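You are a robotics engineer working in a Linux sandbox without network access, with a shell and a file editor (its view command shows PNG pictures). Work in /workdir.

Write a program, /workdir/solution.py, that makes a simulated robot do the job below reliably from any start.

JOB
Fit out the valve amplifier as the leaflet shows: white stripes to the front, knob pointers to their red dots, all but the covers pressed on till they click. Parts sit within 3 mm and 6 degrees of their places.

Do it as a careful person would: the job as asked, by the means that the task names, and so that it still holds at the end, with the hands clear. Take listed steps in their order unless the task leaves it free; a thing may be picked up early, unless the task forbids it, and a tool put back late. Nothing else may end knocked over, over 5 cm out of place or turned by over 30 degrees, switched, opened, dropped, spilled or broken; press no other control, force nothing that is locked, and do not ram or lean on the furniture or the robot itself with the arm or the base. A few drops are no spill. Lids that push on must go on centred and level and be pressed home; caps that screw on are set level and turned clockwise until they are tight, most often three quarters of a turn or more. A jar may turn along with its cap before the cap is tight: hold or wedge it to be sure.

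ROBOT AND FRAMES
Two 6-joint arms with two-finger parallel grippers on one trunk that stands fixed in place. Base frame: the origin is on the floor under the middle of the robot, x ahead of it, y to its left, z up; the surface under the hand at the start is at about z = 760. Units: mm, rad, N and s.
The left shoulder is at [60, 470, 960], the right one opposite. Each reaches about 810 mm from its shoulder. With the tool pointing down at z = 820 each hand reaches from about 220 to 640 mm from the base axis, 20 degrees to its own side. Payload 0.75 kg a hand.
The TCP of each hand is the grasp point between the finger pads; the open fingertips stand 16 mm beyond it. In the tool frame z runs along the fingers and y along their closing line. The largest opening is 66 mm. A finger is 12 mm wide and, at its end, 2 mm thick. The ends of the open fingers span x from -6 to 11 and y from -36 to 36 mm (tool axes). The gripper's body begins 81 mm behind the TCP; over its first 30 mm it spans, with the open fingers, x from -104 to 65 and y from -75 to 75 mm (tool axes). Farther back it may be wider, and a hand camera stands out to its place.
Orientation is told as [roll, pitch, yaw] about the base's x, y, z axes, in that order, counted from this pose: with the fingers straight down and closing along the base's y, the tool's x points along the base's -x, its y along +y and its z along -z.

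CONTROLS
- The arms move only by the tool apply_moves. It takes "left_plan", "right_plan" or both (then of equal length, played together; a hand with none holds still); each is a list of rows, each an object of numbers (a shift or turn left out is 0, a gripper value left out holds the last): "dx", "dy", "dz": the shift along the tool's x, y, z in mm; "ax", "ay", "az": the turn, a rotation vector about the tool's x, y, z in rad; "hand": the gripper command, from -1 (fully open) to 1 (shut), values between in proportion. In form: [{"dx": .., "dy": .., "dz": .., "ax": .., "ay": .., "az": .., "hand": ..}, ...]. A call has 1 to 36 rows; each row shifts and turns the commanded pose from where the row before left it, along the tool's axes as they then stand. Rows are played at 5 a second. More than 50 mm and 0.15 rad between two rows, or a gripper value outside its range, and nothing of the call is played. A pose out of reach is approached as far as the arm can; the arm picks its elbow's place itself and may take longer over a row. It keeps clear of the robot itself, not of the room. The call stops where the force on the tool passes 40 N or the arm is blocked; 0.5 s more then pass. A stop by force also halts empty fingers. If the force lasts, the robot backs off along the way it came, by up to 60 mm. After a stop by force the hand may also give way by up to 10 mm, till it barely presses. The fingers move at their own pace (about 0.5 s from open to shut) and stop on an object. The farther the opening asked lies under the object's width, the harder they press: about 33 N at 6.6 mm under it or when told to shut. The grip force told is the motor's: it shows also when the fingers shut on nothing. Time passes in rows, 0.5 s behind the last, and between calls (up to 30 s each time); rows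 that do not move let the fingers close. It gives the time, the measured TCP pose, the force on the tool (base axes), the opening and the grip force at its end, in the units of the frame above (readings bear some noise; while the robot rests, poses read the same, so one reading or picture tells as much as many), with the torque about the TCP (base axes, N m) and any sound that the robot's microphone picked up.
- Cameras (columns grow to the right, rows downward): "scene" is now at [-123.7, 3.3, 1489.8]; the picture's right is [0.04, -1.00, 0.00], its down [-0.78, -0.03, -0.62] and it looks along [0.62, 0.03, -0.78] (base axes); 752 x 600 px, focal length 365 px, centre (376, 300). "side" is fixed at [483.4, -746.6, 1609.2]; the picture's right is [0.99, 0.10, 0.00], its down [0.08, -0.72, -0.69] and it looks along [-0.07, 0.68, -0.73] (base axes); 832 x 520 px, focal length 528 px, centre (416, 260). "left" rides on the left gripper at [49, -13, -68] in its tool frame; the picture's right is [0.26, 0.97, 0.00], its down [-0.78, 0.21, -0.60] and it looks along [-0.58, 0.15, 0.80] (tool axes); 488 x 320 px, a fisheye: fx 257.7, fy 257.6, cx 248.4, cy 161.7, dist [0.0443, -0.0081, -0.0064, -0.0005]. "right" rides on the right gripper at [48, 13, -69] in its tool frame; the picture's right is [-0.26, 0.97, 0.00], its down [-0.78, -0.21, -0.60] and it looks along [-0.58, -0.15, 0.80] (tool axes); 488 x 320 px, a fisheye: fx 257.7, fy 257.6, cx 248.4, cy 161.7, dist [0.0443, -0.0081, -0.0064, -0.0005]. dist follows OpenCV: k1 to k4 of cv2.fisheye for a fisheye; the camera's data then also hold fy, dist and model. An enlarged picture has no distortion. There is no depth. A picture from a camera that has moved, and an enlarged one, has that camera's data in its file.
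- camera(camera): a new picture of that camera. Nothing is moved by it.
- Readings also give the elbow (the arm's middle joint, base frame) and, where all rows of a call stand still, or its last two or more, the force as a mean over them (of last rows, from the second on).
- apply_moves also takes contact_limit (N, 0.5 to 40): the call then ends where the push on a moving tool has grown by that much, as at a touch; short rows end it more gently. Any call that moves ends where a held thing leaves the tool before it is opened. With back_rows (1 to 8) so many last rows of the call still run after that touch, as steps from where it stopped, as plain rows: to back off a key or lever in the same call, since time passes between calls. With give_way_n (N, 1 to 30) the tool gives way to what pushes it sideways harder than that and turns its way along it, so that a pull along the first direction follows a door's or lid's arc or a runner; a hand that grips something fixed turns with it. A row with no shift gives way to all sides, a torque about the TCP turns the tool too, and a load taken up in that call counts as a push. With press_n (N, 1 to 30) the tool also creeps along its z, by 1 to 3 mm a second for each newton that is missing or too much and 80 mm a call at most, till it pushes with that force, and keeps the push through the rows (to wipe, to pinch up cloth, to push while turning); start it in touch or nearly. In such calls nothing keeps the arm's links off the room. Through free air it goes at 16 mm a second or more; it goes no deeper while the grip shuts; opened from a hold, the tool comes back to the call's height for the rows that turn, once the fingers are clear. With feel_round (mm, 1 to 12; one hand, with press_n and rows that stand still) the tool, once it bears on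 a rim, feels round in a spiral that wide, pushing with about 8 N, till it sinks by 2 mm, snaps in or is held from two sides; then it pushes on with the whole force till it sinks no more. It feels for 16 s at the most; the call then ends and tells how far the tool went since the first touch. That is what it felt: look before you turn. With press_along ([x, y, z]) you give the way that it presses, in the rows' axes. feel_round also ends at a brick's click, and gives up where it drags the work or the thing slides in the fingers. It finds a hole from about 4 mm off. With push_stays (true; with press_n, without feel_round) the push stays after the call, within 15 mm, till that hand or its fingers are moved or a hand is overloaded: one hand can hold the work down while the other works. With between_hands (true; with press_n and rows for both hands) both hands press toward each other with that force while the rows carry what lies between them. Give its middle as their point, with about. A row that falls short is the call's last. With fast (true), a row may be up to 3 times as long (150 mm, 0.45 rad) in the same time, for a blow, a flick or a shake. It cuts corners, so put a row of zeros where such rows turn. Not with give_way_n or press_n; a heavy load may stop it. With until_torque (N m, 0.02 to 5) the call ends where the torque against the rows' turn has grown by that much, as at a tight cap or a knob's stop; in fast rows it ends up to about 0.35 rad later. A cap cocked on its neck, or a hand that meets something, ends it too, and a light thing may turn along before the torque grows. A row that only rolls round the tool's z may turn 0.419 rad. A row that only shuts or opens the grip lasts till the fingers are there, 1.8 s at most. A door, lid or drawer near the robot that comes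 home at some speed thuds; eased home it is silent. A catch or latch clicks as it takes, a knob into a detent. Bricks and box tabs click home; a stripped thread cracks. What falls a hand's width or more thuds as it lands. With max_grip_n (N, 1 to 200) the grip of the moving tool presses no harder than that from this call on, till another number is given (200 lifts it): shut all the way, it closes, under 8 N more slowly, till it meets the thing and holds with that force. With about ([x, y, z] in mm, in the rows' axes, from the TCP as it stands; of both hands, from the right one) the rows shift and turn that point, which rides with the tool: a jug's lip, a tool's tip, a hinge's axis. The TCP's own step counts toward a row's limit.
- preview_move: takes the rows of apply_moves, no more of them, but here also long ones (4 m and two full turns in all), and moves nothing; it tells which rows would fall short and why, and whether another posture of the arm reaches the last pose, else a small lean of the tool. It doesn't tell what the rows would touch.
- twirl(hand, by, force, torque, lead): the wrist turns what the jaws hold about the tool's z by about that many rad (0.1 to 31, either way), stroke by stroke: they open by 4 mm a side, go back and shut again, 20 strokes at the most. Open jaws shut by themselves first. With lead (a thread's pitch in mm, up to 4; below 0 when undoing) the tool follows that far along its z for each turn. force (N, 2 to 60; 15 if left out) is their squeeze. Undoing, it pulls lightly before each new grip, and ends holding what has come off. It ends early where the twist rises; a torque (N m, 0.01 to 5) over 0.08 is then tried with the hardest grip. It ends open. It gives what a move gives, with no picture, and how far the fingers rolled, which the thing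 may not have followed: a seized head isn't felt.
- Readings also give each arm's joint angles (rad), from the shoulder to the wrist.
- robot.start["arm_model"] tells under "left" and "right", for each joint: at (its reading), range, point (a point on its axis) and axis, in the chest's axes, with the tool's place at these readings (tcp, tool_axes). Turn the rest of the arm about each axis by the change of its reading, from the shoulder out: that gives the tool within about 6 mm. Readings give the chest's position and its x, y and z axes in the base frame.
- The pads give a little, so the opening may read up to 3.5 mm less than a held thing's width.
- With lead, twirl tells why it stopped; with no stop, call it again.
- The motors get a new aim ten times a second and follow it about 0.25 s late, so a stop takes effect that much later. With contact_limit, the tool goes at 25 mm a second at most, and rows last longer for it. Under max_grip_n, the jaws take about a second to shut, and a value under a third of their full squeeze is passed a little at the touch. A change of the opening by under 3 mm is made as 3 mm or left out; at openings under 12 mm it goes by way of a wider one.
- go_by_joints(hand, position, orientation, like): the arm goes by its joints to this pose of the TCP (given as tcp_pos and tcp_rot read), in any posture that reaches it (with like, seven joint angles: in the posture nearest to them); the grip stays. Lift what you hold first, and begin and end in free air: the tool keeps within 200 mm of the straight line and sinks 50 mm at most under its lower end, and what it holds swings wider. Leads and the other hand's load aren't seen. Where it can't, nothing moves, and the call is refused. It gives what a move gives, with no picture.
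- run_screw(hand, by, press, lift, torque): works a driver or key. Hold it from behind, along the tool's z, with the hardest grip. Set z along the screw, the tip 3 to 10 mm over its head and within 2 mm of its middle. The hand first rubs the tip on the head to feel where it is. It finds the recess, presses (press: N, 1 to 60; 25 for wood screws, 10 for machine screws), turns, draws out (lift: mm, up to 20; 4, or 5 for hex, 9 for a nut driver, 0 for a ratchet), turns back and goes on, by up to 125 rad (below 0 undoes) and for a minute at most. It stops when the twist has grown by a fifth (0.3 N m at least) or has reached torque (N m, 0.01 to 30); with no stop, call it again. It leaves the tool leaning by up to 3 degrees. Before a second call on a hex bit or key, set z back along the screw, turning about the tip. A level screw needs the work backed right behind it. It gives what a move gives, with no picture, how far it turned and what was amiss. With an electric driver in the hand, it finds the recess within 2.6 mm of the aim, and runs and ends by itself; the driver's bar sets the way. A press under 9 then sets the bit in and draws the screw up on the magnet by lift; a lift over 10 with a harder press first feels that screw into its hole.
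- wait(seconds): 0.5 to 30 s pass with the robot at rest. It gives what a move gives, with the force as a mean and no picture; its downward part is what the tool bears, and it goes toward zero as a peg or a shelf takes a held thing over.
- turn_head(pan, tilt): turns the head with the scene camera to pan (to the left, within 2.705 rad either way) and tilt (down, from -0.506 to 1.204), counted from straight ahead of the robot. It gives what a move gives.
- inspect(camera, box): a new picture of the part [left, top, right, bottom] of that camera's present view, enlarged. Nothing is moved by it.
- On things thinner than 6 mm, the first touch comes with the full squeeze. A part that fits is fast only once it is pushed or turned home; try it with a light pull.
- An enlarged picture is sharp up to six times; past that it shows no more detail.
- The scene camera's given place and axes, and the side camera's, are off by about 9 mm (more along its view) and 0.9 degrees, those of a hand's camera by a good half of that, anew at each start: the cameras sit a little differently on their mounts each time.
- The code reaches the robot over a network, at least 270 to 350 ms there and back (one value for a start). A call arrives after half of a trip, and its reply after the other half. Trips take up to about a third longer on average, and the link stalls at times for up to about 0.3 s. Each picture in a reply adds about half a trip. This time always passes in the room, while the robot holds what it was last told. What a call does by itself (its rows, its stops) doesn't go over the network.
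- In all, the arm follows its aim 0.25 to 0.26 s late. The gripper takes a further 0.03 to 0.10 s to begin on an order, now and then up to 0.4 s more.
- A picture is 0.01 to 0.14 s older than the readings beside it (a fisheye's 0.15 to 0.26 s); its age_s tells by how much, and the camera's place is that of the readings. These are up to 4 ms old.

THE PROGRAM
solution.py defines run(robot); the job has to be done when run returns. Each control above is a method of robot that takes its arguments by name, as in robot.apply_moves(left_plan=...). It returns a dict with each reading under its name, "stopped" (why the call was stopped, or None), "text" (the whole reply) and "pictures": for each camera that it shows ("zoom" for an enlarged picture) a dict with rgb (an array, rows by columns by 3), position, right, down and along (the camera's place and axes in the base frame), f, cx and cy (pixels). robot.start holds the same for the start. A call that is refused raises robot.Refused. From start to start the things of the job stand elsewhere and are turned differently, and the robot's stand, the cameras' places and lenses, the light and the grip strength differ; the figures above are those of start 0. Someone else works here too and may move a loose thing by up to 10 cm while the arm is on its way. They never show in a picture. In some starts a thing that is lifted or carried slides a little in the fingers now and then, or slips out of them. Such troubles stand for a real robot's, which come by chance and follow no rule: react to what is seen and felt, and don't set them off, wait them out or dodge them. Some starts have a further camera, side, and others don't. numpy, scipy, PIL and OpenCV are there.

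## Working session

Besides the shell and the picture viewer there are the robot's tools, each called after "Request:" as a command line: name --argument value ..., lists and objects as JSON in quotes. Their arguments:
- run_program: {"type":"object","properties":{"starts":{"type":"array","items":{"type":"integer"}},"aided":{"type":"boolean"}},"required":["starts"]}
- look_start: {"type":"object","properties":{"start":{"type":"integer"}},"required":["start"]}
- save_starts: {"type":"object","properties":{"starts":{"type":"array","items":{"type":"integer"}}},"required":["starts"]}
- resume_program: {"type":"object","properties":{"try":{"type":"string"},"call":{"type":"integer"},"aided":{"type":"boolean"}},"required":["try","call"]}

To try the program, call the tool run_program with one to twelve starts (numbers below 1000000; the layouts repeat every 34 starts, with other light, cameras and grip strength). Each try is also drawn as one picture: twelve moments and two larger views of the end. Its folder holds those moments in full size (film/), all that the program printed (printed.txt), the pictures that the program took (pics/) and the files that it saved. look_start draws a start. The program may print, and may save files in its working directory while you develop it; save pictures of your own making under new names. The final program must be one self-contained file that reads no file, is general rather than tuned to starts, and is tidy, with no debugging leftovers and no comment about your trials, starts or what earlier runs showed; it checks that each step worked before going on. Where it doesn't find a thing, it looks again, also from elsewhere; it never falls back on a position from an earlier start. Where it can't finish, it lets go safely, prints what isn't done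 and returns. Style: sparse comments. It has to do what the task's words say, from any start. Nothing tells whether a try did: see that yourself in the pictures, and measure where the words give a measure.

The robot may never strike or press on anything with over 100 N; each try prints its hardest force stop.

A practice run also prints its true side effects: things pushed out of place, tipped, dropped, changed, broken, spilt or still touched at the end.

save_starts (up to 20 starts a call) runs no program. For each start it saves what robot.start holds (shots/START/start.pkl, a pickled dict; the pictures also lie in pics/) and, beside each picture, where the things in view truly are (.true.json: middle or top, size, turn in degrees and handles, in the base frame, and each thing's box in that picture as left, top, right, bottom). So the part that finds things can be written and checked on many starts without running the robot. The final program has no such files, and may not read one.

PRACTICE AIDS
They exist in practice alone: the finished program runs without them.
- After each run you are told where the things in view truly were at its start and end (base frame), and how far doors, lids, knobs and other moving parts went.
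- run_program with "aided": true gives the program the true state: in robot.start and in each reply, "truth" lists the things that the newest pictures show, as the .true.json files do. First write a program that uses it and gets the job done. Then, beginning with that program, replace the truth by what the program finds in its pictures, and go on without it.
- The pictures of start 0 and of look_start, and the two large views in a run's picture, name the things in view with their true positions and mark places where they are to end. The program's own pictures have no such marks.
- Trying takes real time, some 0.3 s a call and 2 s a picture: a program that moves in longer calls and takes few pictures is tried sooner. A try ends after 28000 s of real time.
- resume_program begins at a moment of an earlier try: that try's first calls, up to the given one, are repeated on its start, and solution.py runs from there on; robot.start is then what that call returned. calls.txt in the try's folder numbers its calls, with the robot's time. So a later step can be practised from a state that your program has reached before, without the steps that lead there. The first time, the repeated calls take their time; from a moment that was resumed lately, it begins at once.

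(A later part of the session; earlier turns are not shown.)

```bash
cd /workdir && cat src/e_search.py src/g_rig.py
```

```text
# ---------------------------------------------------------------- finding the parts

# Coolness, redness and lightness against the mats and the table: mean and spread.
TONES = {"ground": ((-0.02, -0.01, 0.15), (0.06, 0.025, 0.4)),
         "red": ((-0.33, 0.48, -0.5), (0.2, 0.17, 0.35)),
         "blue": ((0.98, 0.03, -0.1), (0.22, 0.06, 0.35)),
         "brown": ((-0.24, 0.08, -0.42), (0.11, 0.035, 0.3)),
         "cream": ((0.19, -0.05, 0.56), (0.09, 0.028, 0.32)),
         "black": ((0.26, 0.02, -0.6), (0.11, 0.035, 0.25)),
         "hollow": ((0.22, 0.0, -0.4), (0.13, 0.035, 0.45)),
         "glass": ((0.22, 0.01, -0.25), (0.1, 0.035, 0.3)),
         "mirror": ((0.28, 0.0, 0.03), (0.08, 0.03, 0.3)),
         "steel": ((0.26, 0.0, 0.3), (0.1, 0.03, 0.4))}
COLOURS = list(TONES)
CELL = 4.0
Sighting = namedtuple("Sighting", "score kind fit")


def covered(view, solids):
    """Which pixels show one of these solids."""
    mask = np.zeros(view.green.shape, np.uint8)
    for solid in solids:
        points = solid.surface(max(6, solid.reach / 10))
        halves = [points[::2], points[1::2]] if isinstance(solid, Fingers) else [points]
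        for local in (apply(inverse(view.pose), half) for half in halves):
            local = local[local[:, 2] > 0.2 * norm(local)]
            if len(local):
                cv2.fillConvexPoly(mask, cv2.convexHull(view.pixel(local).astype(np.int32)), 1)
    return cv2.dilate(mask, np.ones((3, 3))) > 0


@lru_cache(20)
def tones(view):
    red, green, blue = np.moveaxis(np.log(cv2.GaussianBlur(np.float32(view.rgb), (0, 0), 0.8) + 8), -1, 0)
    tone = np.dstack([blue - red, red - 1.7 * green + 0.7 * blue, green])
    ground = plane_grid(4 * Z, (135, 450), 15).reshape(-1, 3)
    ground = ground[in_sight(view, ground, CHASSIS)]
    ground = ground[np.argsort(norm(ground - view.pose[:3, 3]))[:400]]
    samples = view.sample(tone, ground) if len(ground) > 20 else tone.reshape(-1, 3)
    return tone - np.float32([*np.median(samples[:, :2], 0), np.percentile(samples[:, 2], 40)])


def colour_evidence(tone):
    """For each colour: up to 1 where the tone is that colour's, down to -1 where it is the ground's."""
    tone = np.moveaxis(tone, -1, 0).copy()
    evidence = np.array([np.log(0.012 + np.exp(-0.5 * sum(((t - m) / s) ** 2 for t, m, s in zip(tone, *model)))) / 4
                         for model in TONES.values()])
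    evidence -= evidence[0]
    evidence[COLOURS.index("mirror")] = 0.6 + 0.2 * evidence[COLOURS.index("mirror")]
    return evidence


def near_views(views, point):
    return [view for view in views if view.inside(view.project(point), -20) and norm(view.pose[:3, 3] - point) < 2 * view.focal[0]]


def changes(before, after):
    """For each pixel, from 0 where two pictures of one camera agree to 1 where they differ."""
    ratio = np.log(np.float32(after.rgb) + 20) - np.log(np.float32(before.rgb) + 20)
    return np.clip(norm(cv2.GaussianBlur(ratio - np.median(ratio, (0, 1)), (0, 0), 0.8)) / 0.25 - 0.2, 0, 1)


def changed_spots(view, solids):
    """The places on the table and the deck that have changed most."""
    spots = plane_grid(50 * X + 15 * Z, (210, 720), 8)
    spots[CHASSIS[0].distance(spots) < 0, 2] += DECK_Z
    seen = in_sight(view, spots.reshape(-1, 3) + 6 * Z, solids).reshape(spots.shape[:2])
    change = ndimage.gaussian_filter(view.sample(view.changed, spots) * seen, 1.5)
    peaks = (change == ndimage.maximum_filter(change, 11)) & (change > 0.2)
    return spots[peaks][np.argsort(-change[peaks])][:4]


def find_mat(kind, side, views, solids):
    """A mat is darker than the table all along its edges."""
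    middle = np.array([0, 290 * side, MAT_Z])
    area, views = plane_grid(middle, (240, 220), 2), near_views(views, middle)
    steps = 0
    for view in views:
        light = view.sample(np.where(covered(view, solids + view.robot), np.nan, tones(view)[..., 2]), area)
        light[~view.inside(view.project(area))] = np.nan
        steps = steps + np.nan_to_num(np.dstack(np.gradient(light))).clip(-0.1, 0.1)
    grid, yaws, scores = plane_grid(0, (180, 170), 2), np.radians(np.arange(-30, 31)), []
    for yaw in yaws:
        outside = (kind.solids(turn(2, yaw) @ shift(z=-4))[0].distance(grid) / 4).clip(-1, 1)
        scores.append(cv2.matchTemplate(steps, np.dstack(np.gradient(outside)).astype(np.float32), cv2.TM_CCORR))
    k, i, j = np.unravel_index(np.argmax(scores), np.shape(scores))
    rough = shift(*area[i + grid.shape[0] // 2, j + grid.shape[1] // 2, :2]) @ turn(2, yaws[k])

    def refine(pose):
        return fit_edges(kind, pose, views, solids, pose, (2.5, 2.5, 0.3, 0.1, 0.1, 1.2))

    for axis in (Y, X) if kind is TRAY else ():
        fits = [refine(rough @ shift(*step * axis)) for step in range(-27, 28, 9)]
        rough = max(fits, key=lambda fit: fit.share).pose
    return refine(rough)


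def colour_volume(views, area, solids):
    """The views' mean evidence for each colour, in cells above the area."""
    cells = (area[:, :, None] + np.arange(27)[:, None] * CELL * Z).astype(np.float32)
    standing = [solid for solid in solids if solid.half[2] > Tray.RIM / 2]
    total, count = np.zeros((len(COLOURS), *cells.shape[:3]), np.float32), np.zeros(cells.shape[:3], np.float32)
    strips = [np.s_[..., j:j + 20, :] for j in range(0, cells.shape[1], 20)]
    for view in views:
        free, evidence = np.float32(~covered(view, standing + view.robot)), colour_evidence(tones(view))
        for strip in strips:
            local = apply(inverse(view.pose), cells[:, strip[1]]).astype(np.float32)
            uv = view.pixel(local)
            seen = lookup(free, uv) * (norm(local) < 2 * view.focal[0])
            if seen.any():
                total[strip] += [lookup(image, uv) * seen for image in evidence]
                count[strip] += seen
    for strip in strips:
        inside = distance_to(solids, cells[:, strip[1]], 1.0) < -1
        total[strip] = np.where(inside, -1, total[strip] / np.maximum(count[strip] + 0.5, 2.5))
    for view in views:
        if view.changed is not None:
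            total += view.sample(view.changed, cells) - 0.8
    return total


def resting_poses(kind, fallen):
    """The ways that a part may rest, in groups of like ones; one that has fallen may also lean."""
    def tilted(tilt, yaws):
        height = kind.length / 2 * abs(np.cos(tilt)) + kind.radius * np.sin(tilt)
        return list(turn(2, np.radians(yaws)) @ shift(z=height) @ turn(1, tilt) @ shift(z=-kind.length / 2))

    if kind is COVER:
        groups = [tilted(0, range(0, 90, 10))]
    else:
        groups = [tilted(PI / 2, range(0, 360, 15)), tilted(0, [0])] + [tilted(PI, [0])] * (kind is CAPACITOR)
    return groups + [tilted(tilt, range(0, 360, 20)) for tilt in (0.3, 0.65, 1.1) if fallen]


def colour_weights(colours):
    """Weights that keep a small patch of colour from being outvoted by the large ones."""
    names, index, counts = np.unique(colours, return_inverse=True, return_counts=True)
    weights = counts[index] ** -0.5
    return np.array([COLOURS.index(name) for name in names])[index], weights / weights.sum()


def tell_tale(kind, pose, eye=None):
    """The part's skin and colours. The side of a knob or a standing shield looks like the ground, so only the top counts."""
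    points, colours = kind.skin(eye)
    if kind is KNOB:
        lit = kind.solids(pose)[0].distance(apply(pose, points) + 3 * Z) > 1.8
        return points[lit], colours[lit]
    if kind is SHIELD and abs(pose[2, 2]) > 0.7:
        top = np.concatenate([radius * circle(np.arange(16) * PI / 8) for radius in (10, 13, 16)]) + kind.length * Z
        return top, np.full(len(top), "steel")
    return points, colours


def likely_poses(kind, volume, area, count, fallen):
    rim, found = 13, []
    nx, ny = np.array(area.shape[:2]) - 2 * rim
    for group in resting_poses(kind, fallen):
        poses = [shift(z=floor) @ pose for pose in group for floor in (0, MAT_Z + 1)]
        scores = np.zeros((len(poses), nx, ny), np.float32)
        for score, pose in zip(scores, poses):
            points, colours = tell_tale(kind, pose)
            colours, weights = colour_weights(colours)
            points = points - 3 * unit(points - kind.length / 2 * Z)
            cells = (apply(pose, points) / CELL + [rim, rim, 0]).round().astype(int)
            for colour, weight, (i, j, k) in zip(colours[::3], weights[::3], cells[::3]):
                score += np.float32(3 * weight) * volume[colour, i:i + nx, j:j + ny, k]
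        best = scores.max(0, initial=-1)
        best -= ndimage.grey_opening(np.pad(best, 15, "edge"), 15)[15:-15, 15:-15].clip(0)
        for i, j in np.argwhere(((best == ndimage.maximum_filter(best, 7)) & (best > 0.05))[1:-1, 1:-1]) + 1:
            found.append((best[i, j], shift(*area[i + rim, j + rim]) @ poses[scores[:, i, j].argmax()]))
    return sorted(found, key=lambda each: -each[0])[:count]


def colour_match(kind, fit, solids):
    """How well the part's colours show where they should; the worst colour counts most."""
    colours, values = [], []
    for view, pose in fit.by_view.items():
        points, names = tell_tale(kind, pose, apply(inverse(pose), view.pose[:3, 3]))
        seen = in_sight(view, apply(pose, points), solids)
        if seen.any():
            evidence = colour_evidence(view.sample(tones(view), apply(pose, points[seen])))
            values += [evidence[COLOURS.index(name), i] for i, name in enumerate(names[seen])]
            colours += list(names[seen])
    means = [np.mean(values, where=np.equal(colours, name)) for name in set(colours) if colours.count(name) > len(colours) / 20]
    return (min(means) + np.mean(means)) / 2 if means else -1


def pin_glint(fit, solids):
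    """How speckled the pictures are where the pins should be, from 0 to 1."""
    pins = np.concatenate([8.7 * circle(np.arange(32) * PI / 16) + z * Z for z in (4, 7)])
    glints = []
    for view, pose in fit.by_view.items():
        seen = in_sight(view, apply(pose, pins), solids + [Solid(pose, 11, 60, 14.8)])
        if seen.sum() > 20:
            glints.append(np.ptp(np.percentile(view.sample(tones(view), apply(pose, pins[seen]))[:, 2], [10, 90])))
    return min(np.median(glints) / 0.5, 1) if glints else 0.5


def overlap(kind, pose, solids):
    points = apply(pose, np.r_[kind.skin()[0], [kind.length / 2 * Z]])
    return -min(distance_to(solids, points, 1.0).min(), points[:, 2].min())


def examine(kind, pose, views, solids):
    middle, upright = apply(pose, kind.length / 2 * Z), abs(pose[2, 2])
    spread = (2, 2, 3, 1.5, 1.5, 6) if upright > 0.99 and kind is not COVER else (2.5, 2.5, 2, 6, 6, 10)
    fit = fit_edges(kind, pose, near_views(views, middle), solids, shift(*middle), spread)
    score = min(fit.share, 0.6) * (0.3 + colour_match(kind, fit, solids)) * min(fit.count / 150, 1)
    if kind is POWER and upright < 0.85:
        score *= 0.6 + 0.5 * pin_glint(fit, solids)
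    return Sighting(score * np.interp(overlap(kind, fit.pose, solids), (2.5, 9), (1, 0)), kind, fit)


def polish(kind, pose, views, solids):
    """Examines the part also in the poses that look much like this one."""
    if kind is COVER:
        middle = shift(z=kind.length / 2)
        poses = [pose @ middle @ turn(axis, angle) @ inverse(middle) for axis in (0, 1) for angle in (0, 0.3, -0.3, PI / 2)]
    elif abs(pose[2, 2]) > 0.85:
        poses = [pose @ shift(z=along) for along in (0, -6, 6, 12)]
    else:
        poses = [each @ shift(z=along) for each in (pose, end_for_end(kind, pose)) for along in (0, -5, 5)]
    return max((examine(kind, each, views, solids) for each in poses), key=lambda each: each.score)


def find_parts(views, wanted, solids, area):
    """Finds parts of the wanted kinds (a list, with repeats) besides the known solids; the surest first."""
    found, wanted, fallen = [], list(wanted), any(view.changed is not None for view in views)

    def known(but=None):
        return solids + [s for each in found if each is not but for s in each.kind.solids(each.fit.pose)]

    for least in (0.38, 0.32, 0.26, 0.21):
        if not wanted:
            break
        guesses = [(examine(kind, pose, views, known()), score)
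                   for volume in [colour_volume(views, area, known())] for kind in dict.fromkeys(wanted)
                   for score, pose in likely_poses(kind, volume, area, 2 * wanted.count(kind) + 3 + 4 * fallen, fallen)]
        for (score, kind, fit), colour in sorted(guesses, key=lambda guess: -guess[0].score):
            if kind in wanted and max(score, colour * fit.share) > least / 3 and overlap(kind, fit.pose, known()) < 10:
                sighting = polish(kind, fit.pose, views, known())
                if sighting.score > least:
                    found.append(sighting)
                    wanted.remove(kind)
    parts = []
    for each in found:
        best = polish(each.kind, each.fit.pose, views, known(each))
        parts.append(Part(best.kind, best.fit.pose))
        parts[-1].score = best.score  #dbg
        adopt_fit(parts[-1], best.fit, known(each))
    tones.cache_clear()
    return parts


# ---------------------------------------------------------------- moving and looking

TABLE_Z = 760.0
PARK = np.array([-0.1, -0.45, 1.9, 0, 1.55, 0])
# Azimuth, tilt and spin of the tool, and its distance from the chassis.
CALIBRATION_VIEWS = ((0, 0.15, 0, 200), (0.6, 0.45, -0.3, 150), (0.2, 0.5, -1.5, 150), (-0.3, 0.75, -2.6, 170),
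                     (-0.6, 0.6, -0.6, 130), (-0.7, 0.3, 0.4, 130), (-0.1, 0.5, 1.5, 130), (0, 0.6, 0, 200))


class Setback(Exception):
    """A step did not work out; the part is tried again."""


class Rig:
    """The robot, with its arms and cameras calibrated against the chassis."""

    def __init__(self, robot):
        self.robot = robot
        self.arms = [Arm(name, robot.start) for name in ("left", "right")]
        self.rng = np.random.default_rng(1)
        self.mats, self.loose, self.fitted = [], [], []
        self.scene = None
        self.clicked = self.popped = False

    def other(self, arm):
        return self.arms[arm is self.arms[0]]

    def things(self, *but):
        return CHASSIS + [s for part in self.mats + self.loose + self.fitted if part not in but for s in part.solids()]

    def obstacles(self, *but):
        return self.things(*but) + BEYOND_WORK_AREA

    def take(self, reply):
        for arm in self.arms:
            arm.read(reply)
        heard = " ".join(line for line in reply["text"].splitlines() if line.startswith("heard"))
        if sounds := re.findall("snap|click|pop", heard):
            self.clicked = sounds[-1] != "pop"
            self.popped |= "pop" in sounds
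        return reply

    def play(self, arm, rows, **options):
        """Plays the rows, lets the arm come to rest and tells whether they ran to their end."""
        for first in range(0, len(rows), 36):
            reply = self.take(self.robot.apply_moves(**{arm.name + "_plan": rows[first:first + 36]}, **options))
            done = not reply["stopped"] and "out of reach" not in reply["text"]
            if not done:
                for each in self.arms if reply["stopped"] else [arm]:
                    each.restart(each.links(each.q)[-1])
                break
        self.take(self.robot.wait(seconds=0.5))
        return done

    def follow(self, arm, path, free=True, **options):
        done = self.play(arm, arm.rows(arm.aims_along(path)), **options)
        if done and free:
            self.note_servo(arm, path)  #dbg
            arm.track_command()
        return done

    def glide(self, arm, pose, stride=8.0, **options):
        start = arm.pose
        way = nudge_of(inverse(start) @ pose)
        count = int(max(norm(way[:3]) / stride, norm(way[3:]) / 6)) + 2
        path = arm.joints_for(np.array([start @ nudge(way * (i + 1) / count) for i in range(count)]))
        if abs(np.diff(np.r_[[arm.q], path], axis=0)).max() > 0.6:
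            raise Setback("the wrist cannot follow")
        return self.follow(arm, path, **options)

    def settle(self, arm, pose, point=np.zeros(3), within=0.8, weights=(1, 1, 0.5), tries=3):
        """Repeats a short move until this point of the tool is where it should be."""
        for _ in range(tries):
            if norm((apply(arm.pose, point) - apply(pose, point)) * weights) < within:
                break
            self.glide(arm, pose)
        self.say("settled", _, apply(arm.pose, point) - apply(pose, point))  #dbg

    def grip(self, arm, opening):
        self.play(arm, [{"hand": float(1 - 2 * opening / FULL_OPENING)}])

    def body(self, arm):
        load = arm.part.kind.solids(arm.pose @ arm.hold) if arm.part else []
        return gripper_solids(arm.pose, arm.width + 2) + arm_solids(arm, arm.q) + load

    def travel(self, arm, q, keep_out=()):
        load = [s.surface(9) for s in arm.part.kind.solids(arm.hold)] if arm.part else [np.zeros((0, 3))]
        path = route(arm, q, arm.width + 2, [*self.obstacles(), *self.body(self.other(arm)), *keep_out], np.concatenate(load))
        if path is None:
            raise Setback("no free way")
        if not self.follow(arm, path) or abs(arm.q - q).max() > 0.15:
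            raise Setback("the arm was stopped on its way")

    def park(self, *arms):
        for arm in arms:
            if abs(arm.q - PARK).max() > 0.1:
                try:
                    self.travel(arm, PARK)
                except Setback:
                    self.travel(self.other(arm), PARK)
                    self.travel(arm, PARK)

    def look(self, arm=None, at=None, size=None):
        """A picture from this arm's camera or else the scene camera; enlarged if a place and a size are given."""
        lens, name = (arm.lens, arm.name) if arm else (self.scene, "scene")
        if arm:
            lens.pose = arm.pose @ arm.mount
        if at is None:
            picture = self.robot.camera(camera=name)["pictures"][name]
        else:
            half = min(size / 2 / norm(at - lens.pose[:3, 3]) * lens.focal[0], lens.size[1] / 2)
            half = half * (np.ones(2) if arm else lens.size / lens.size[1])
            middle = np.clip(lens.project(at), half, lens.size - half)
            box = [int(edge) for edge in np.r_[middle - half, middle + half]]
            picture = self.robot.inspect(camera=name, box=box)["pictures"]["zoom"]
        view = View(picture)
        view.pose, view.camera = lens.pose, name
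        for each in self.arms:
            hand = gripper_solids(each.pose, each.width + 2)
            view.robot += hand[:1] if each is arm else hand + arm_solids(each, each.q)
        self.note_view(view, picture)  #dbg
        return view

    def start_up(self):
        for arm in self.arms:
            command = arm.links(arm.aims_along([PARK])[0])[-1]
            pose = arm.shoulder @ command
            angles = Rotation.from_matrix(pose[:3, :3] @ TOOL_DOWN).as_euler("xyz")
            self.take(self.robot.go_by_joints(hand=arm.name, position=pose[:3, 3].tolist(), orientation=angles.tolist(),
                                              like=np.insert(PARK, 2, 0).tolist()))
            arm.restart(command)
        to_chassis = self.find_chassis()
        for arm in self.arms:
            arm.base = to_chassis @ arm.shoulder
        for arm in self.arms:
            self.calibrate_arm(arm)

    def find_chassis(self):
        """Locates the scene camera and returns the rough pose of the robot's base."""
        for pan in (0.0, 0.3, -0.3):
            self.take(self.robot.turn_head(pan=pan, tilt=0.9))
            self.scene = View(self.robot.camera(camera="scene")["pictures"]["scene"])
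            ahead = np.array([430, 600 * pan, TABLE_Z + SOCKET_Z])
            match = match_sockets(socket_candidates(self.look(None, ahead, 450), ahead, (200, 290)), 1000)
            if match is None:
                continue
            model, spots = (points[:, :2] @ [1, 1j] for points in match)
            yaw = np.angle(np.vdot(model - model.mean(), spots - spots.mean()))
            origin = spots.mean() - np.exp(1j * yaw) * model.mean()
            to_chassis = inverse(shift(origin.real, origin.imag, TABLE_Z) @ turn(2, yaw))
            self.scene.pose = to_chassis @ self.scene.told
            view = self.look(None, SOCKET_Z * Z, 220)
            if locate_camera(view):
                self.scene.pose = view.pose
                return to_chassis
        raise Setback("the amplifier was not found")

    def calibrate_arm(self, arm):
        base, mount, sightings = arm.base, arm.mount, []
        outward = turn(2, np.arctan2(-base[1, 3], -base[0, 3])) @ turn(1, -np.arange(0, 0.7, 0.05))
        for azimuth, tilt, spin, distance in CALIBRATION_VIEWS:
            tools = outward @ turn(2, azimuth * arm.side) @ turn(1, PI - tilt) @ turn(2, spin * arm.side)
            sight = (tools @ arm.mount)[:, :3, :3] @ unit(np.array([0, -0.25, 1]))
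            distances = np.maximum(distance, 110 / np.maximum(-sight[:, 2:], 0.3))
            postures = arm.joints_for(moved(tools, SOCKET_Z * Z - sight * distances))
            postures = postures[joint_margin(postures) > 0]
            if len(postures) and self.follow(arm, joint_line(arm, arm.q, postures[0])):
                view = self.look(arm)
                if marks := locate_camera(view):
                    sightings.append((arm.q, view, *marks))
                    calibrate(arm, sightings, base, mount)
        self.follow(arm, joint_line(arm, arm.q, PARK))
        self.say("cal", len(sightings), calibrate(arm, sightings, base, mount))  #dbg
        if len(sightings) < 4:
            raise Setback(f"the {arm.name} camera did not see the amplifier")

    def viewpoints(self, arm, points, distance, count, hiding, keep_out):
        """Postures in which the hand's camera sees the points, from sides that differ as much as they can."""
        cameras = shift(*self.rng.choice(points, 9000).T)
        cameras[:, :3, :3] = Rotation.from_quat(self.rng.normal(size=(9000, 4))).as_matrix()
        cameras = cameras[cameras[:, 2, 2] < -0.5] @ shift(z=-distance) @ turn(0, -0.2)
        q = arm.joints_for(cameras @ inverse(arm.mount))
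        q = q[(awkwardness(q) < 1) & (abs(q[:, 3]) < 1.5)][:350]
        q = q[clearance(arm, q, FULL_OPENING, [*self.obstacles(), *keep_out], limit=21) > 20]
        if not len(q):
            return []
        arm.lens.pose = arm.mount
        open_view = np.float32(~covered(arm.lens, gripper_solids(shift(), FULL_OPENING)[:1]))
        cameras = arm.pose_at(q) @ arm.mount
        rays = unit(cameras[:, None, :3, 3] - points)
        seen = lookup(open_view, arm.lens.pixel(apply(inverse(cameras), points)))
        seen *= (distance_to(hiding, points[:, None] + rays[:, :, None] * RAY_STEPS[8:25, None], 2.0) > 1).all(2)
        worth, chosen = seen * np.minimum(norm(rays - unit(self.scene.pose[:3, 3] - points)), 1), []
        for _ in range(count):
            best = worth.sum(1).argmax()
            worth = worth * (1 - seen[best] * (1 - 0.7 * np.minimum(norm(rays - rays[best]), 1)))
            chosen.append(q[best])
        return sorted(chosen, key=lambda posture: posture[5])

    def look_around(self, arm, points, distance, count, hiding=(), keep_out=(), zoom=()):
        views = []
        self.park(self.other(arm))
        self.grip(arm, FULL_OPENING)
        for q in self.viewpoints(arm, points, distance, count, hiding, keep_out):
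            with suppress(Setback):
                self.travel(arm, q, keep_out)
                views.append(self.look(arm, *zoom))
        return views
```

```bash
cd /workdir && cat src/f_plan.py
```

```text
# ---------------------------------------------------------------- planning

class Slot:
    """A place for a part; entry is how far the part slides down into it."""

    def __init__(self, kind, pose, entry):
        self.kind, self.pose, self.entry = kind, pose, entry
        self.missed_by = []


Grasps = namedtuple("Grasps", "poses costs")
Plan = namedtuple("Plan", "cost arm grasps meeting")

FACING_FRONT = shift(z=-12) @ turn(2, PI)
SLOTS = [Slot(kind, shift(*p) @ seat, entry) for kind, places, seat, entry in (
    (COVER, TRANSFORMERS, shift(), 43),
    (CAPACITOR, SOCKETS[[2, 0]], FACING_FRONT, 12),
    (RECTIFIER, SOCKETS[[1]], FACING_FRONT, 12),
    (POWER, SOCKETS[[6, 5, 4, 3]], FACING_FRONT, 12),
    (DRIVER, SOCKETS[[8, 7]], FACING_FRONT, 12),
    (KNOB, SHAFTS, shift(z=2), 12),
    (SHIELD, SOCKETS[[7, 8]], shift(z=-13), 58)) for p in places]

BEYOND_WORK_AREA = [block(shift(), (270, 600), (-900, 900), (0, 330)),
                    block(shift(), (-800, 600), (700, 900), (0, 900)),
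                    Solid(shift(263, 670), 0, 220, 68, (100, 150)),
                    block(shift(), (80, 300), (-800, -480), (0, 90))]
# In the robot's own frame, with the distance that it keeps.
ROBOT_BODY = [block(shift(), (-300, 182), (-570, 570), (600, 850))] + [Solid(shift(60, y), 850, 1000, 110) for y in (470, -470)]
PAD_X = 3.5
PAD = shift(PAD_X, 0, 8)
FINGERTIPS = np.array([PAD_X, 0, 16])
PLAY = {"pick": 13, "tight pick": 7, "place": 7, "handover": 13}
STAND_OFF = 55.0
HANDOVER_COST = 5.0
WOBBLE = 0.21
RUN_UP = 20.0
YAWS = wrap(np.arange(24) * PI / 12)
IN_FRONT = np.array([[-132, y, 0] for y in range(-100, 101, 25)])
OUTSIDE = np.array([[x, y, 0] for x in (-70, -30, 10) for y in (460, -460)])

# Where the pads may lie: height on the part, and least and most degrees between the tool and a grasp from the top.
HOLDS = {COVER: ((34, 0, 120), (14, 60, 180)),
         CAPACITOR: ((20, 45, 180), (31, 0, 180), (42, 0, 135), (53, 0, 120)),
         RECTIFIER: ((19, 90, 180), (50, 30, 150), (63, 0, 135), (77, 0, 120)),
         POWER: ((19, 45, 180), (39, 30, 135), (53, 0, 135), (66, 0, 120)),
         DRIVER: ((19, 45, 180), (37, 0, 105), (44, 0, 120)),
         KNOB: ((9, 0, 180),),
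         SHIELD: ((13, 60, 180), (28, 30, 180), (42, 0, 150), (56, 0, 120))}


def opening_for(kind, purpose):
    return min(FULL_OPENING, 2 * kind.radius + PLAY[purpose])


@lru_cache
def all_grasps(kind):
    """Tool poses in the part's frame."""
    rows = np.array([(about, side, height, tilt, depth)
                     for about in range(0, 360, 90 if kind is COVER else 15)
                     for side in ((-13, 0, 13) if kind is COVER else (0,))
                     for height, least, most in HOLDS[kind]
                     for tilt in range(-165, 181, 15) if least <= abs(tilt) <= most
                     for depth in ((6, 11) if 30 < abs(tilt) < 150 or kind is KNOB else (8,))], float)
    about, side, height, tilt, depth = rows.T
    poses = turn(2, np.radians(about)) @ shift(side, 0, height) @ turn(1, PI - np.radians(tilt)) @ shift(-PAD_X, 0, -depth)
    swing = np.maximum(abs(height - 0.55 * kind.length) - 18, 0) / (3 if kind is SHIELD else 10)
    return Grasps(poses, 0.8 * (depth > 10) + abs(side) / 20 + swing)


@lru_cache
def odd_grasps(kind):
    """More grasps from the side of x, for a part that lies in a narrow place."""
    lowest, highest = HOLDS[kind][0][0] - 4, HOLDS[kind][-1][0] + 5
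    rows = np.random.default_rng(0).uniform([-0.7, lowest, 0.4, 7], [0.7, highest, PI - 0.4, 12], (4000, 4))
    about, height, tilt, depth = rows[(kind is not RECTIFIER) | (abs(rows[:, 1] - 34) > 12)].T
    poses = turn(2, PI + about) @ shift(z=height) @ turn(1, tilt) @ turn(2, PI * np.arange(len(tilt))) @ shift(-PAD_X, 0, -depth)
    return Grasps(poses, 0.5 + (depth - 7) / 5)


@lru_cache
def gripper_cloud(opening, sweep=0):
    fingers, *body, _ = gripper_solids(shift(), opening, sweep)
    points = np.concatenate([fingers.surface(11)] + [solid.surface(17) for solid in body])
    return points, np.clip(-points[:, 2] / 25, 0, 4)


def clearance(arm, q, opening, solids, floor=0, load=np.zeros((0, 3)), limit=12.0):
    """For each posture, how far the hand, its load and the forearm keep from the solids and the table."""
    links = arm.links(q + arm.offsets)
    tool = arm.base @ links[-1]
    points, margins = gripper_cloud(round(opening))
    points = np.r_[points, load]
    gaps = distance_to(ROBOT_BODY, apply(arm.shoulder @ arm.links(q)[-1], points), limit + 4)
    points = apply(tool, points)
    gaps = np.minimum(gaps, np.minimum(distance_to(solids, points, limit + 4), points[..., 2] - floor))
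    gaps -= np.r_[margins, np.zeros(len(load))]
    spine = np.concatenate([apply(tool, np.arange(-200, -140, 25)[:, None] * Z),
                            apply(arm.base @ links[2], np.arange(0, 301, 30)[:, None] * Z)], 1)
    return np.minimum(gaps.min(1), np.minimum(distance_to(solids, spine, limit + 50), spine[..., 2] - floor).min(1) - 50)


def tightness(gap, least):
    return np.where(gap < least, np.inf, (np.maximum(least + 5 - gap, 0) / 2) ** 2)


def awkwardness(q):
    margin = joint_margin(q)
    stretch = np.maximum(1.1 - q[..., 2], 0) / 0.3
    return np.where(margin < 0, np.inf, (np.maximum(0.25 - margin, 0) / 0.2) ** 2 + stretch ** 2)


def way_out(tool):
    """The steepest way up that leaves a part between the open fingers untouched."""
    across = tool[..., :3, 1]
    return unit(Z - across[..., 2:] * across)


def moved(pose, offset):
    return shift(*np.moveaxis(offset, -1, 0)) @ pose


def access_costs(arm, tools, lift, opening, solids):
    """What it costs to come down to these tool poses."""
    up = way_out(tools)
    low, high = arm.joints_for(tools), arm.joints_for(moved(tools, lift * up))
    costs = np.maximum(awkwardness(low), awkwardness(high))
    costs[(abs(low - high).max(1) > 0.8) | (tools[:, 2, 2] > 0.05) | (up[:, 2] < 0.8)] = np.inf
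    for rise in (0, 12):
        open_ = np.flatnonzero(costs < np.inf)
        if len(open_):
            q = arm.joints_for(moved(tools[open_], rise * up[open_]))
            costs[open_] += tightness(clearance(arm, q, opening, solids, limit=7), 0.7) * (0.3 if rise else 0.7)
    return costs


def pick_costs(arm, part, grasps, solids, purpose):
    tools = part.pose @ grasps
    costs = access_costs(arm, tools, 40, opening_for(part.kind, purpose), solids)
    return costs + 1.5 * (1 + tools[:, 2, 2]) + 6 * tools[:, 2, 1] ** 2 + 2.5 * (purpose == "tight pick")


def pick_options(arm, part, solids):
    def usable(poses, costs):
        costs = costs + np.minimum(*(pick_costs(arm, part, poses, solids, purpose) for purpose in ("pick", "tight pick")))
        return Grasps(poses[costs < np.inf], costs[costs < np.inf])

    poses, costs = all_grasps(part.kind)
    if part.kind is COVER or part.upright:
        return usable(poses, costs)
    upward = turn(2, np.arctan2(part.pose[2, 1], part.pose[2, 0]))
    options = usable(upward @ poses, costs)
    if len(options.costs) < 12:
        poses, costs = odd_grasps(part.kind)
        options = Grasps(*map(np.concatenate, zip(options, usable(upward @ poses, costs))))
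    return options


def wedged(part, tray):
    """Whether the part stands with its pins caught on the wall of a ring."""
    offset = norm((part.pose[:3, 3] - apply(tray.pose, TRAY.RINGS))[:, :2]).min()
    return part.kind in PLUGS and part.pose[2, 2] > 0.9 and 7 < offset < 27


def teetering(part, mats):
    """Whether the part lies so near a mat's edge that a jolt would roll it off."""
    if part.upright or part.kind is COVER or part.centre[2] < part.kind.radius + MAT_Z / 2:
        return False
    under = part.centre * [1, 1, 0] + MAT_Z / 2 * Z + np.array([[9], [-9]]) * unit(np.cross(part.pose[:3, 2], Z))
    return distance_to([mat.solids()[0] for mat in mats], under).max() > 0


def wobble(foot, phases, leans):
    """Motions that lean a standing part about its pins, toward each of these sides."""
    pivot = shift(*foot + 6 * Z)
    return pivot @ turn(2, phases) @ turn(1, WOBBLE * leans) @ turn(2, -phases) @ inverse(pivot)


def wobble_options(arm, part, solids):
    poses, costs = pick_options(arm, part, solids)
    costs = costs + 10 * (1 + poses[:, 2, 2])
    for motion in wobble(part.pose[:3, 3], np.arange(6) * PI / 3, 1) if len(costs) else ():
        q = arm.joints_for(motion @ part.pose @ poses)
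        costs += (awkwardness(q) + tightness(clearance(arm, q, 2 * part.kind.radius, solids, limit=7), 1)) / 3
    best = costs < costs.min(initial=np.inf) + 2
    return Grasps(poses[best], costs[best])


def shove_way(part, end, flanks):
    """The shift along its axis that brings one end (1: top, -1: foot) of a lying part clear of the solids beside it."""
    way = end * unit(part.pose[:3, 2] * [1, 1, 0])
    steps = np.arange(16, 260, 2)[:, None] * way
    fingers = (part.centre + way * (part.kind.length / 2 - 16 + 4 * end) + 35 * Z
               + np.array([[1], [-1]]) * (part.kind.radius + 6) * np.cross(way, Z))
    return steps[np.argmax(distance_to(flanks, fingers + steps[:, None]).min(1) > 26)]


def shove_options(arm, part, solids, flanks):
    """Poses of the shut fingers, in a lying part's frame, from which they can slide it along its axis."""
    side, lean, yaw = np.random.default_rng(0).uniform(0, [2 * PI, 0.7, 2 * PI], (800, 3)).T
    tools = turn(2, side) @ turn(1, lean) @ turn(2, yaw) @ turn(1, PI) @ shift(*-FINGERTIPS)
    options = []
    for end in (1, -1):
        way = shove_way(part, end, flanks)
        starts = moved(tools, part.centre - unit(way) * (part.kind.length / 2 + RUN_UP) - 4 * Z)
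        costs = access_costs(arm, starts, 40, 0, solids + part.solids())
        costs[(starts[:, :3, 2] @ unit(way) < -0.1) | ((part.centre + way)[0] < -125)] = np.inf
        for share in np.linspace(0, 1, int(norm(way) / 15) + 3)[1:]:
            open_ = costs < np.inf
            passing = moved(starts[open_], share * (way + RUN_UP * unit(way)))
            costs[open_] = np.maximum(costs[open_], access_costs(arm, passing, 40, 0, solids))
            if overlap(part.kind, moved(part.pose, share * way), solids) > 5:
                costs[:] = np.inf
        if costs.min() < np.inf:
            afterward = pick_options(arm, Part(part.kind, moved(part.pose, way)), solids).costs.min(initial=20)
            costs += 3 * lean + norm(way) / 60 + afterward
        options.append((inverse(part.pose) @ starts[costs < np.inf], costs[costs < np.inf]))
    return Grasps(*map(np.concatenate, zip(*options)))


def cheapest(starts):
    """The cost, the arm and the grasp of the best among these options."""
    arm = min(starts, key=lambda each: starts[each].costs.min())
    return starts[arm].costs.min(), arm, starts[arm].poses[starts[arm].costs.argmin()]


def seatings(slot):
    """The ways to set a part down in its slot, and their costs: a knob may be turned right afterward."""
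    yaws = {COVER: YAWS[::6], SHIELD: YAWS, KNOB: YAWS}.get(slot.kind, YAWS[:1])
    return slot.pose @ turn(2, yaws), (slot.kind is KNOB) * (1.5 * (yaws != 0) + 3 * abs(yaws))


def once_each(costs, tools):
    """Works out the costs of an array of tool poses of which many are the same."""
    flat = tools.reshape(-1, 4, 4)
    _, first, same = np.unique(flat.reshape(-1, 16).round(2) + 0.0, axis=0, return_index=True, return_inverse=True)
    return costs(flat[first])[same.ravel()].reshape(tools.shape[:-2])


def mat_spots(mats, step):
    return np.concatenate([apply(mat.pose, plane_grid(MAT_Z * Z, (96, 72), step)).reshape(-1, 3) for mat in mats])


def hidden_by_hand(tools, opening, points, eye):
    """For each tool pose, whether the hand hides each of the points from the eye."""
    rays = points[..., None, :] + unit(eye - points)[..., None, :] * RAY_STEPS[2:29, None]
    local = apply(inverse(tools), rays.reshape(*rays.shape[:-3], -1, 3))
    return (distance_to(gripper_solids(shift(), opening), local, 5.0) < 1).reshape(len(tools), *rays.shape[-3:-1]).any(2)


def hands_cost(kind, first, second):
    """What it costs for the two hands to hold the part at once, for each pair of grasps."""
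    relative = inverse(first)[:, None] @ second
    facing = relative[..., 2, 2]
    width = 2 * kind.radius
    sweep = opening_for(kind, "handover") - width
    points, margins = gripper_cloud(width, sweep)
    solids = gripper_solids(shift(), width, sweep)
    gaps = np.where(facing < 0.3, 12.0, 0)
    for chosen in (points[:, 2] > -10, points[:, 2] <= -10):
        for poses in (relative, inverse(relative)):
            open_ = gaps >= 3
            found = distance_to(solids, apply(poses[open_], points[chosen]), 22.0) - 3 * margins[chosen]
            gaps[open_] = np.minimum(gaps[open_], found.min(1))
    return HANDOVER_COST + tightness(gaps, 3) + 0.7 * (1 + facing)


def shortlist(grasps, count, rng):
    best = np.argsort(grasps.costs + 3 * rng.random(len(grasps.costs)))[:count]
    best = best[grasps.costs[best] < np.inf]
    return Grasps(grasps.poses[best], grasps.costs[best])


def cheapest_chain(layers, links):
    totals, choices = layers[0].costs, []
    for link, layer in zip(links, layers[1:]):
        choices.append((totals[:, None] + link).argmin(0))
        totals = (totals[:, None] + link).min(0) + layer.costs
    chain = [totals.argmin()]
    for choice in choices[::-1]:
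        chain.insert(0, choice[chain[0]])
    return totals.min(), chain


class Planner:
    """Finds the grasps, and the handovers between them, that bring a part to one slot."""

    def __init__(self, arms, slot, solids, eye, rng):
        self.arms, self.slot, self.kind, self.solids, self.eye, self.rng = arms, slot, slot.kind, solids, eye, rng
        count = 5000
        middle = (arms[0].base[1, 3] + arms[1].base[1, 3]) / 2
        self.aloft = shift(*rng.uniform([-70, middle - 130, 170], [70, middle + 130, 310], (count, 3)).T)
        self.aloft[:, :3, :3] = Rotation.from_quat(rng.normal(size=(count, 4))).as_matrix()
        self.aloft = self.aloft @ shift(z=-self.kind.length / 2)
        self.exposure = (self.aloft[:, 2, 3] - self.aloft[:, 0, 3] / 2) / 100
        self.endings = {}

    def other(self, arm):
        return self.arms[arm is self.arms[0]]

    def seat_costs(self, arm, tools):
        kind, slot = self.kind, self.slot
        costs = access_costs(arm, tools, slot.entry + 18, opening_for(kind, "place"), self.solids)
        costs += (2 if kind is COVER else 4) * np.arccos(np.clip(-tools[:, 2, 2], -1, 1)) ** 2
        costs += np.maximum(0.9 - arm.joints_for(tools)[:, 2], 0) / 0.04 + 15 * slot.missed_by.count(arm)
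        open_ = costs < np.inf
        if open_.any():
            front = slot.pose[:3, 3] + (kind.radius + 1) * circle(PI + np.array([-0.9, -0.2, 0.2, 0.9])) + 15 * Z
            costs[open_] += 4 * hidden_by_hand(tools[open_], 2 * kind.radius, front, self.eye).mean(1)
        return costs

    def place_costs(self, arm, grasps):
        """The cost of each grasp for each of the ways that the part may sit."""
        poses, costs = seatings(self.slot)
        return costs + once_each(partial(self.seat_costs, arm), poses @ grasps[:, None])

    def ending(self, arm):
        if arm not in self.endings:
            poses, costs = all_grasps(self.kind)
            self.endings[arm] = Grasps(poses, costs + self.place_costs(arm, poses).min(1))
        return self.endings[arm]

    def meeting(self, giver, held, taker, grasp):
        """A pose of the part in the air at which both hands can hold it."""
        hands, costs = [], self.exposure
        for arm, tool in ((giver, held), (taker, grasp)):
            near, far = (arm.joints_for(self.aloft @ tool @ shift(z=-back)) for back in (0, STAND_OFF))
            costs = costs + awkwardness(near) + awkwardness(far) + 0.25 * abs(near[:, 3]) + 0.1 * abs(near[:, 5])
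            costs[abs(near - far).max(1) > 0.6] = np.inf
            hands.append((arm, near, far))
        best = np.argsort(costs)[:60]
        best = best[costs[best] < np.inf]
        for arm, near, far in hands:
            for q in (near, far):
                if len(best):
                    best = best[clearance(arm, q[best], FULL_OPENING, self.solids, limit=26) > 25]
        for i in best:
            if clearance(taker, hands[1][1][[i]], FULL_OPENING, arm_solids(giver, hands[0][1][i]), limit=31)[0] > 30:
                return self.aloft[i]
        return None

    def direct(self, arm, start):
        costs = start.costs + self.place_costs(arm, start.poses).min(1)
        return Plan(costs.min(), arm, [start.poses[costs.argmin()]], None)

    def relay(self, arm, start, handovers):
        hands = [arm, self.other(arm)] * 2
        size = 80 if handovers == 1 else 25
        layers = [shortlist(start, size, self.rng),
                  *(shortlist(all_grasps(self.kind), 150, self.rng) for _ in range(handovers - 1)),
                  shortlist(self.ending(hands[handovers]), size if len(start.costs) > 1 or handovers > 1 else 2000, self.rng)]
        if len(layers[-1].costs):
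            links = [hands_cost(self.kind, a.poses, b.poses) for a, b in zip(layers, layers[1:])]
            for _ in range(40):
                cost, chain = cheapest_chain(layers, links)
                if cost == np.inf:
                    break
                grasps = [layer.poses[i] for layer, i in zip(layers, chain)]
                for k in reversed(range(handovers)):
                    meeting = self.meeting(hands[k], grasps[k], hands[k + 1], grasps[k + 1])
                    if meeting is None:
                        links[k][chain[k], chain[k + 1]] = np.inf
                        break
                else:
                    return Plan(cost, arm, grasps, meeting)
        return Plan(np.inf, arm, [], None)

    def plan(self, starts, keyed):
        """starts holds, for each arm, the grasps that it may begin with."""
        starts = {arm: start for arm, start in starts.items() if len(start.costs)}
        best = Plan(np.inf, None, [], None)
        for handovers in range(0 if keyed else 1, 4):
            for arm, start in starts.items():
                if best.cost > start.costs.min() + handovers * (HANDOVER_COST + 1):
                    plan = self.relay(arm, start, handovers) if handovers else self.direct(arm, start)
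                    best = plan if plan.cost < best.cost else best
        return best

    def stopover(self, arm, held, mats):
        """The cost and the place of standing the held part somewhere free, to take it up anew."""
        def access(hand, tools):
            return access_costs(hand, tools, 40, opening_for(self.kind, "pick"), self.solids) + 1.5 * (1 + tools[:, 2, 2])

        spots = np.r_[IN_FRONT, mat_spots(mats, 32)]
        around = spots[:, None] + (self.kind.radius + 8) * circle(YAWS) + 3 * Z
        stops = (shift(*spots[distance_to(self.solids, around).min(1) > 0].T)[:, None] @ turn(2, YAWS)).reshape(-1, 4, 4)
        costs = access(arm, stops @ held) + norm(stops[:, :2, 3] - self.slot.pose[:2, 3]) / 200
        stops, costs = stops[costs < 8], costs[costs < 8]
        onward = np.full(len(stops), np.inf)
        for taker in self.arms:
            poses, endings = shortlist(self.ending(taker), 150, self.rng)
            if len(poses) and len(stops):
                onward = np.minimum(onward, (endings + once_each(partial(access, taker), stops[:, None] @ poses)).min(1))
        if not len(stops):
            return np.inf, None
        return (costs + onward).min() + HANDOVER_COST, Slot(self.kind, stops[(costs + onward).argmin()], 0)

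    def showing(self, arm, held):
        """A posture in which the scene camera sees the side of the held part where its mark should be."""
        height, normal = (self.kind.length + 1, Z) if self.kind is KNOB else (19, X)
        spots = apply(self.aloft, height * Z + (9 if self.kind is KNOB else 16) * circle(np.array([-0.5, -0.2, 0, 0.2, 0.5])))
        facing = (unit(self.eye - spots[:, 2]) * (self.aloft[:, :3, :3] @ normal)).sum(1)
        q = arm.joints_for(self.aloft @ held)
        costs = self.exposure + awkwardness(q) + 0.5 * abs(q - arm.q).max(1) + np.where(facing > 0.6, -4 * facing, np.inf)
        best = np.argsort(costs)[:120]
        costs = costs[best] + 6 * hidden_by_hand(self.aloft[best] @ held, 2 * self.kind.radius, spots[best], self.eye).mean(1)
        costs[clearance(arm, q[best], FULL_OPENING, self.solids, limit=36) < 35] = np.inf
        return q[best[costs.argmin()]] if costs.min() < np.inf else None


def resting_place(arm, kind, held, mats, solids, keep_free):
    """The cost and the place of putting a part down: in an empty ring of the tray, on a mat or else on the table."""
    spots = np.r_[mat_spots(mats, 24), OUTSIDE[distance_to([mat.solids()[0] for mat in mats], OUTSIDE, 50.0) > 45]]
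    if kind in PLUGS:
        options = [(apply(mats[0].pose, TRAY.RINGS), shift(z=1), 11, 0)]
    else:
        options = [(spots, shift(), 0, 0), (spots, end_for_end(kind, shift()), 0, 0)]
    roll = -np.arctan2(held[1, 2], held[0, 2])
    roll = turn(2, round(roll / PI * 2) * PI / 2 if kind is COVER else roll)
    options.append((spots, shift(-kind.length / 2, 0, kind.radius) @ turn(1, PI / 2) @ roll, 0, 30))
    body = np.concatenate([solid.surface(12) for solid in kind.solids(shift())])
    best = np.inf, None
    for places, rest, entry, penalty in options:
        poses = (shift(*places.T)[:, None] @ turn(2, YAWS) @ rest).reshape(-1, 4, 4)
        points = apply(poses, body[body[:, 2] > 27] if entry else body)
        room = distance_to([solid for solid in solids if solid.half[2] > MAT_Z / 2], points, 25.0).min(1)
        costs = penalty + (25 - room) / 5 * (not entry) + norm(poses[:, :2, 3] - arm.pose[:2, 3]) / 200 + poses[:, 0, 0]
        costs += 8 * (places[:, 2] == 0).repeat(len(YAWS))
        costs[(room < 4) | (distance_to(keep_free, apply(poses, body), 5.0).min(1) < 4)] = np.inf
        costs[awkwardness(arm.joints_for(poses @ held)) == np.inf] = np.inf
        chosen = np.argsort(costs)[:400]
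        costs = costs[chosen] + access_costs(arm, poses[chosen] @ held, 40, opening_for(kind, "pick"), solids)
        if costs.min() < best[0]:
            best = costs.min(), Slot(kind, poses[chosen[costs.argmin()]], entry)
    return best


def joint_line(arm, a, b, stride=32.0):
    poses = arm.pose_at(np.linspace(a, b, 9))
    length = norm(np.diff(poses[:, :3, 3], axis=0)).sum()
    swing = sum(norm(nudge_of(step)[3:]) for step in inverse(poses[:-1]) @ poses[1:])
    return np.linspace(a, b, int(max(length / stride, swing / 12.5, abs(b - a).max() / 0.13)) + 2)[1:]


def route(arm, goal, opening, solids, load):
    """Joint angles that lead up, across and down to the goal, as low as is safe; None if there is no such way."""
    def gaps(q):
        return clearance(arm, q, opening, solids, load=load, limit=17)

    def column(q):
        path = arm.joints_for(shift(z=np.arange(0, 281, 20)) @ arm.pose_at(q))
        path[0] = q
        free = gaps(path)
        sound = (joint_margin(path) > -0.1) & (free > min(free[0] - 1.5, 6))
        sound[1:] &= abs(np.diff(path, axis=0)).max(1) < 0.4
        top = np.argmin(np.r_[True, sound[1:], False])
        return path, np.flatnonzero(free[:top] > min(16, free[:top].max() - 1))

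    (rise, exits), (fall, entries) = column(arm.q), column(goal)
    pairs = sorted(((i, j) for i in exits.tolist() for j in entries.tolist()), key=lambda pair: sum(pair) + max(pair))
    raised = np.array([(arm.q[0] + goal[0]) / 2, -0.35, 1.45, *(arm.q[3:] + goal[3:]) / 2])
    detours = [[], [raised], [np.r_[arm.q[0], raised[1:3], arm.q[3:]], np.r_[goal[0], raised[1:3], goal[3:]]]]
    rng = np.random.default_rng(0)
    strays = rng.choice([arm.q, raised, goal], 300) + rng.normal(0, 0.35, (300, 6))
    ways = [(vias, pair) for vias in detours for pair in pairs]
    for vias, (i, j) in ways + [([q], rng.choice(pairs)) for q in strays[joint_margin(strays) > 0]]:
        corners = [rise[i], *vias, fall[j]]
        across = np.concatenate([joint_line(arm, a, b) for a, b in zip(corners, corners[1:])])
        free = gaps(np.r_[rise[[i]], (np.r_[rise[[i]], across[:-1]] + across) / 2, across])
        if free.min() > min(16, free[0] - 1, free[-1] - 1):
            return np.concatenate([rise[1:i + 1], rise[[i] * bool(i)], across, fall[[j] * bool(j)], fall[:j][::-1]])
    return None
```

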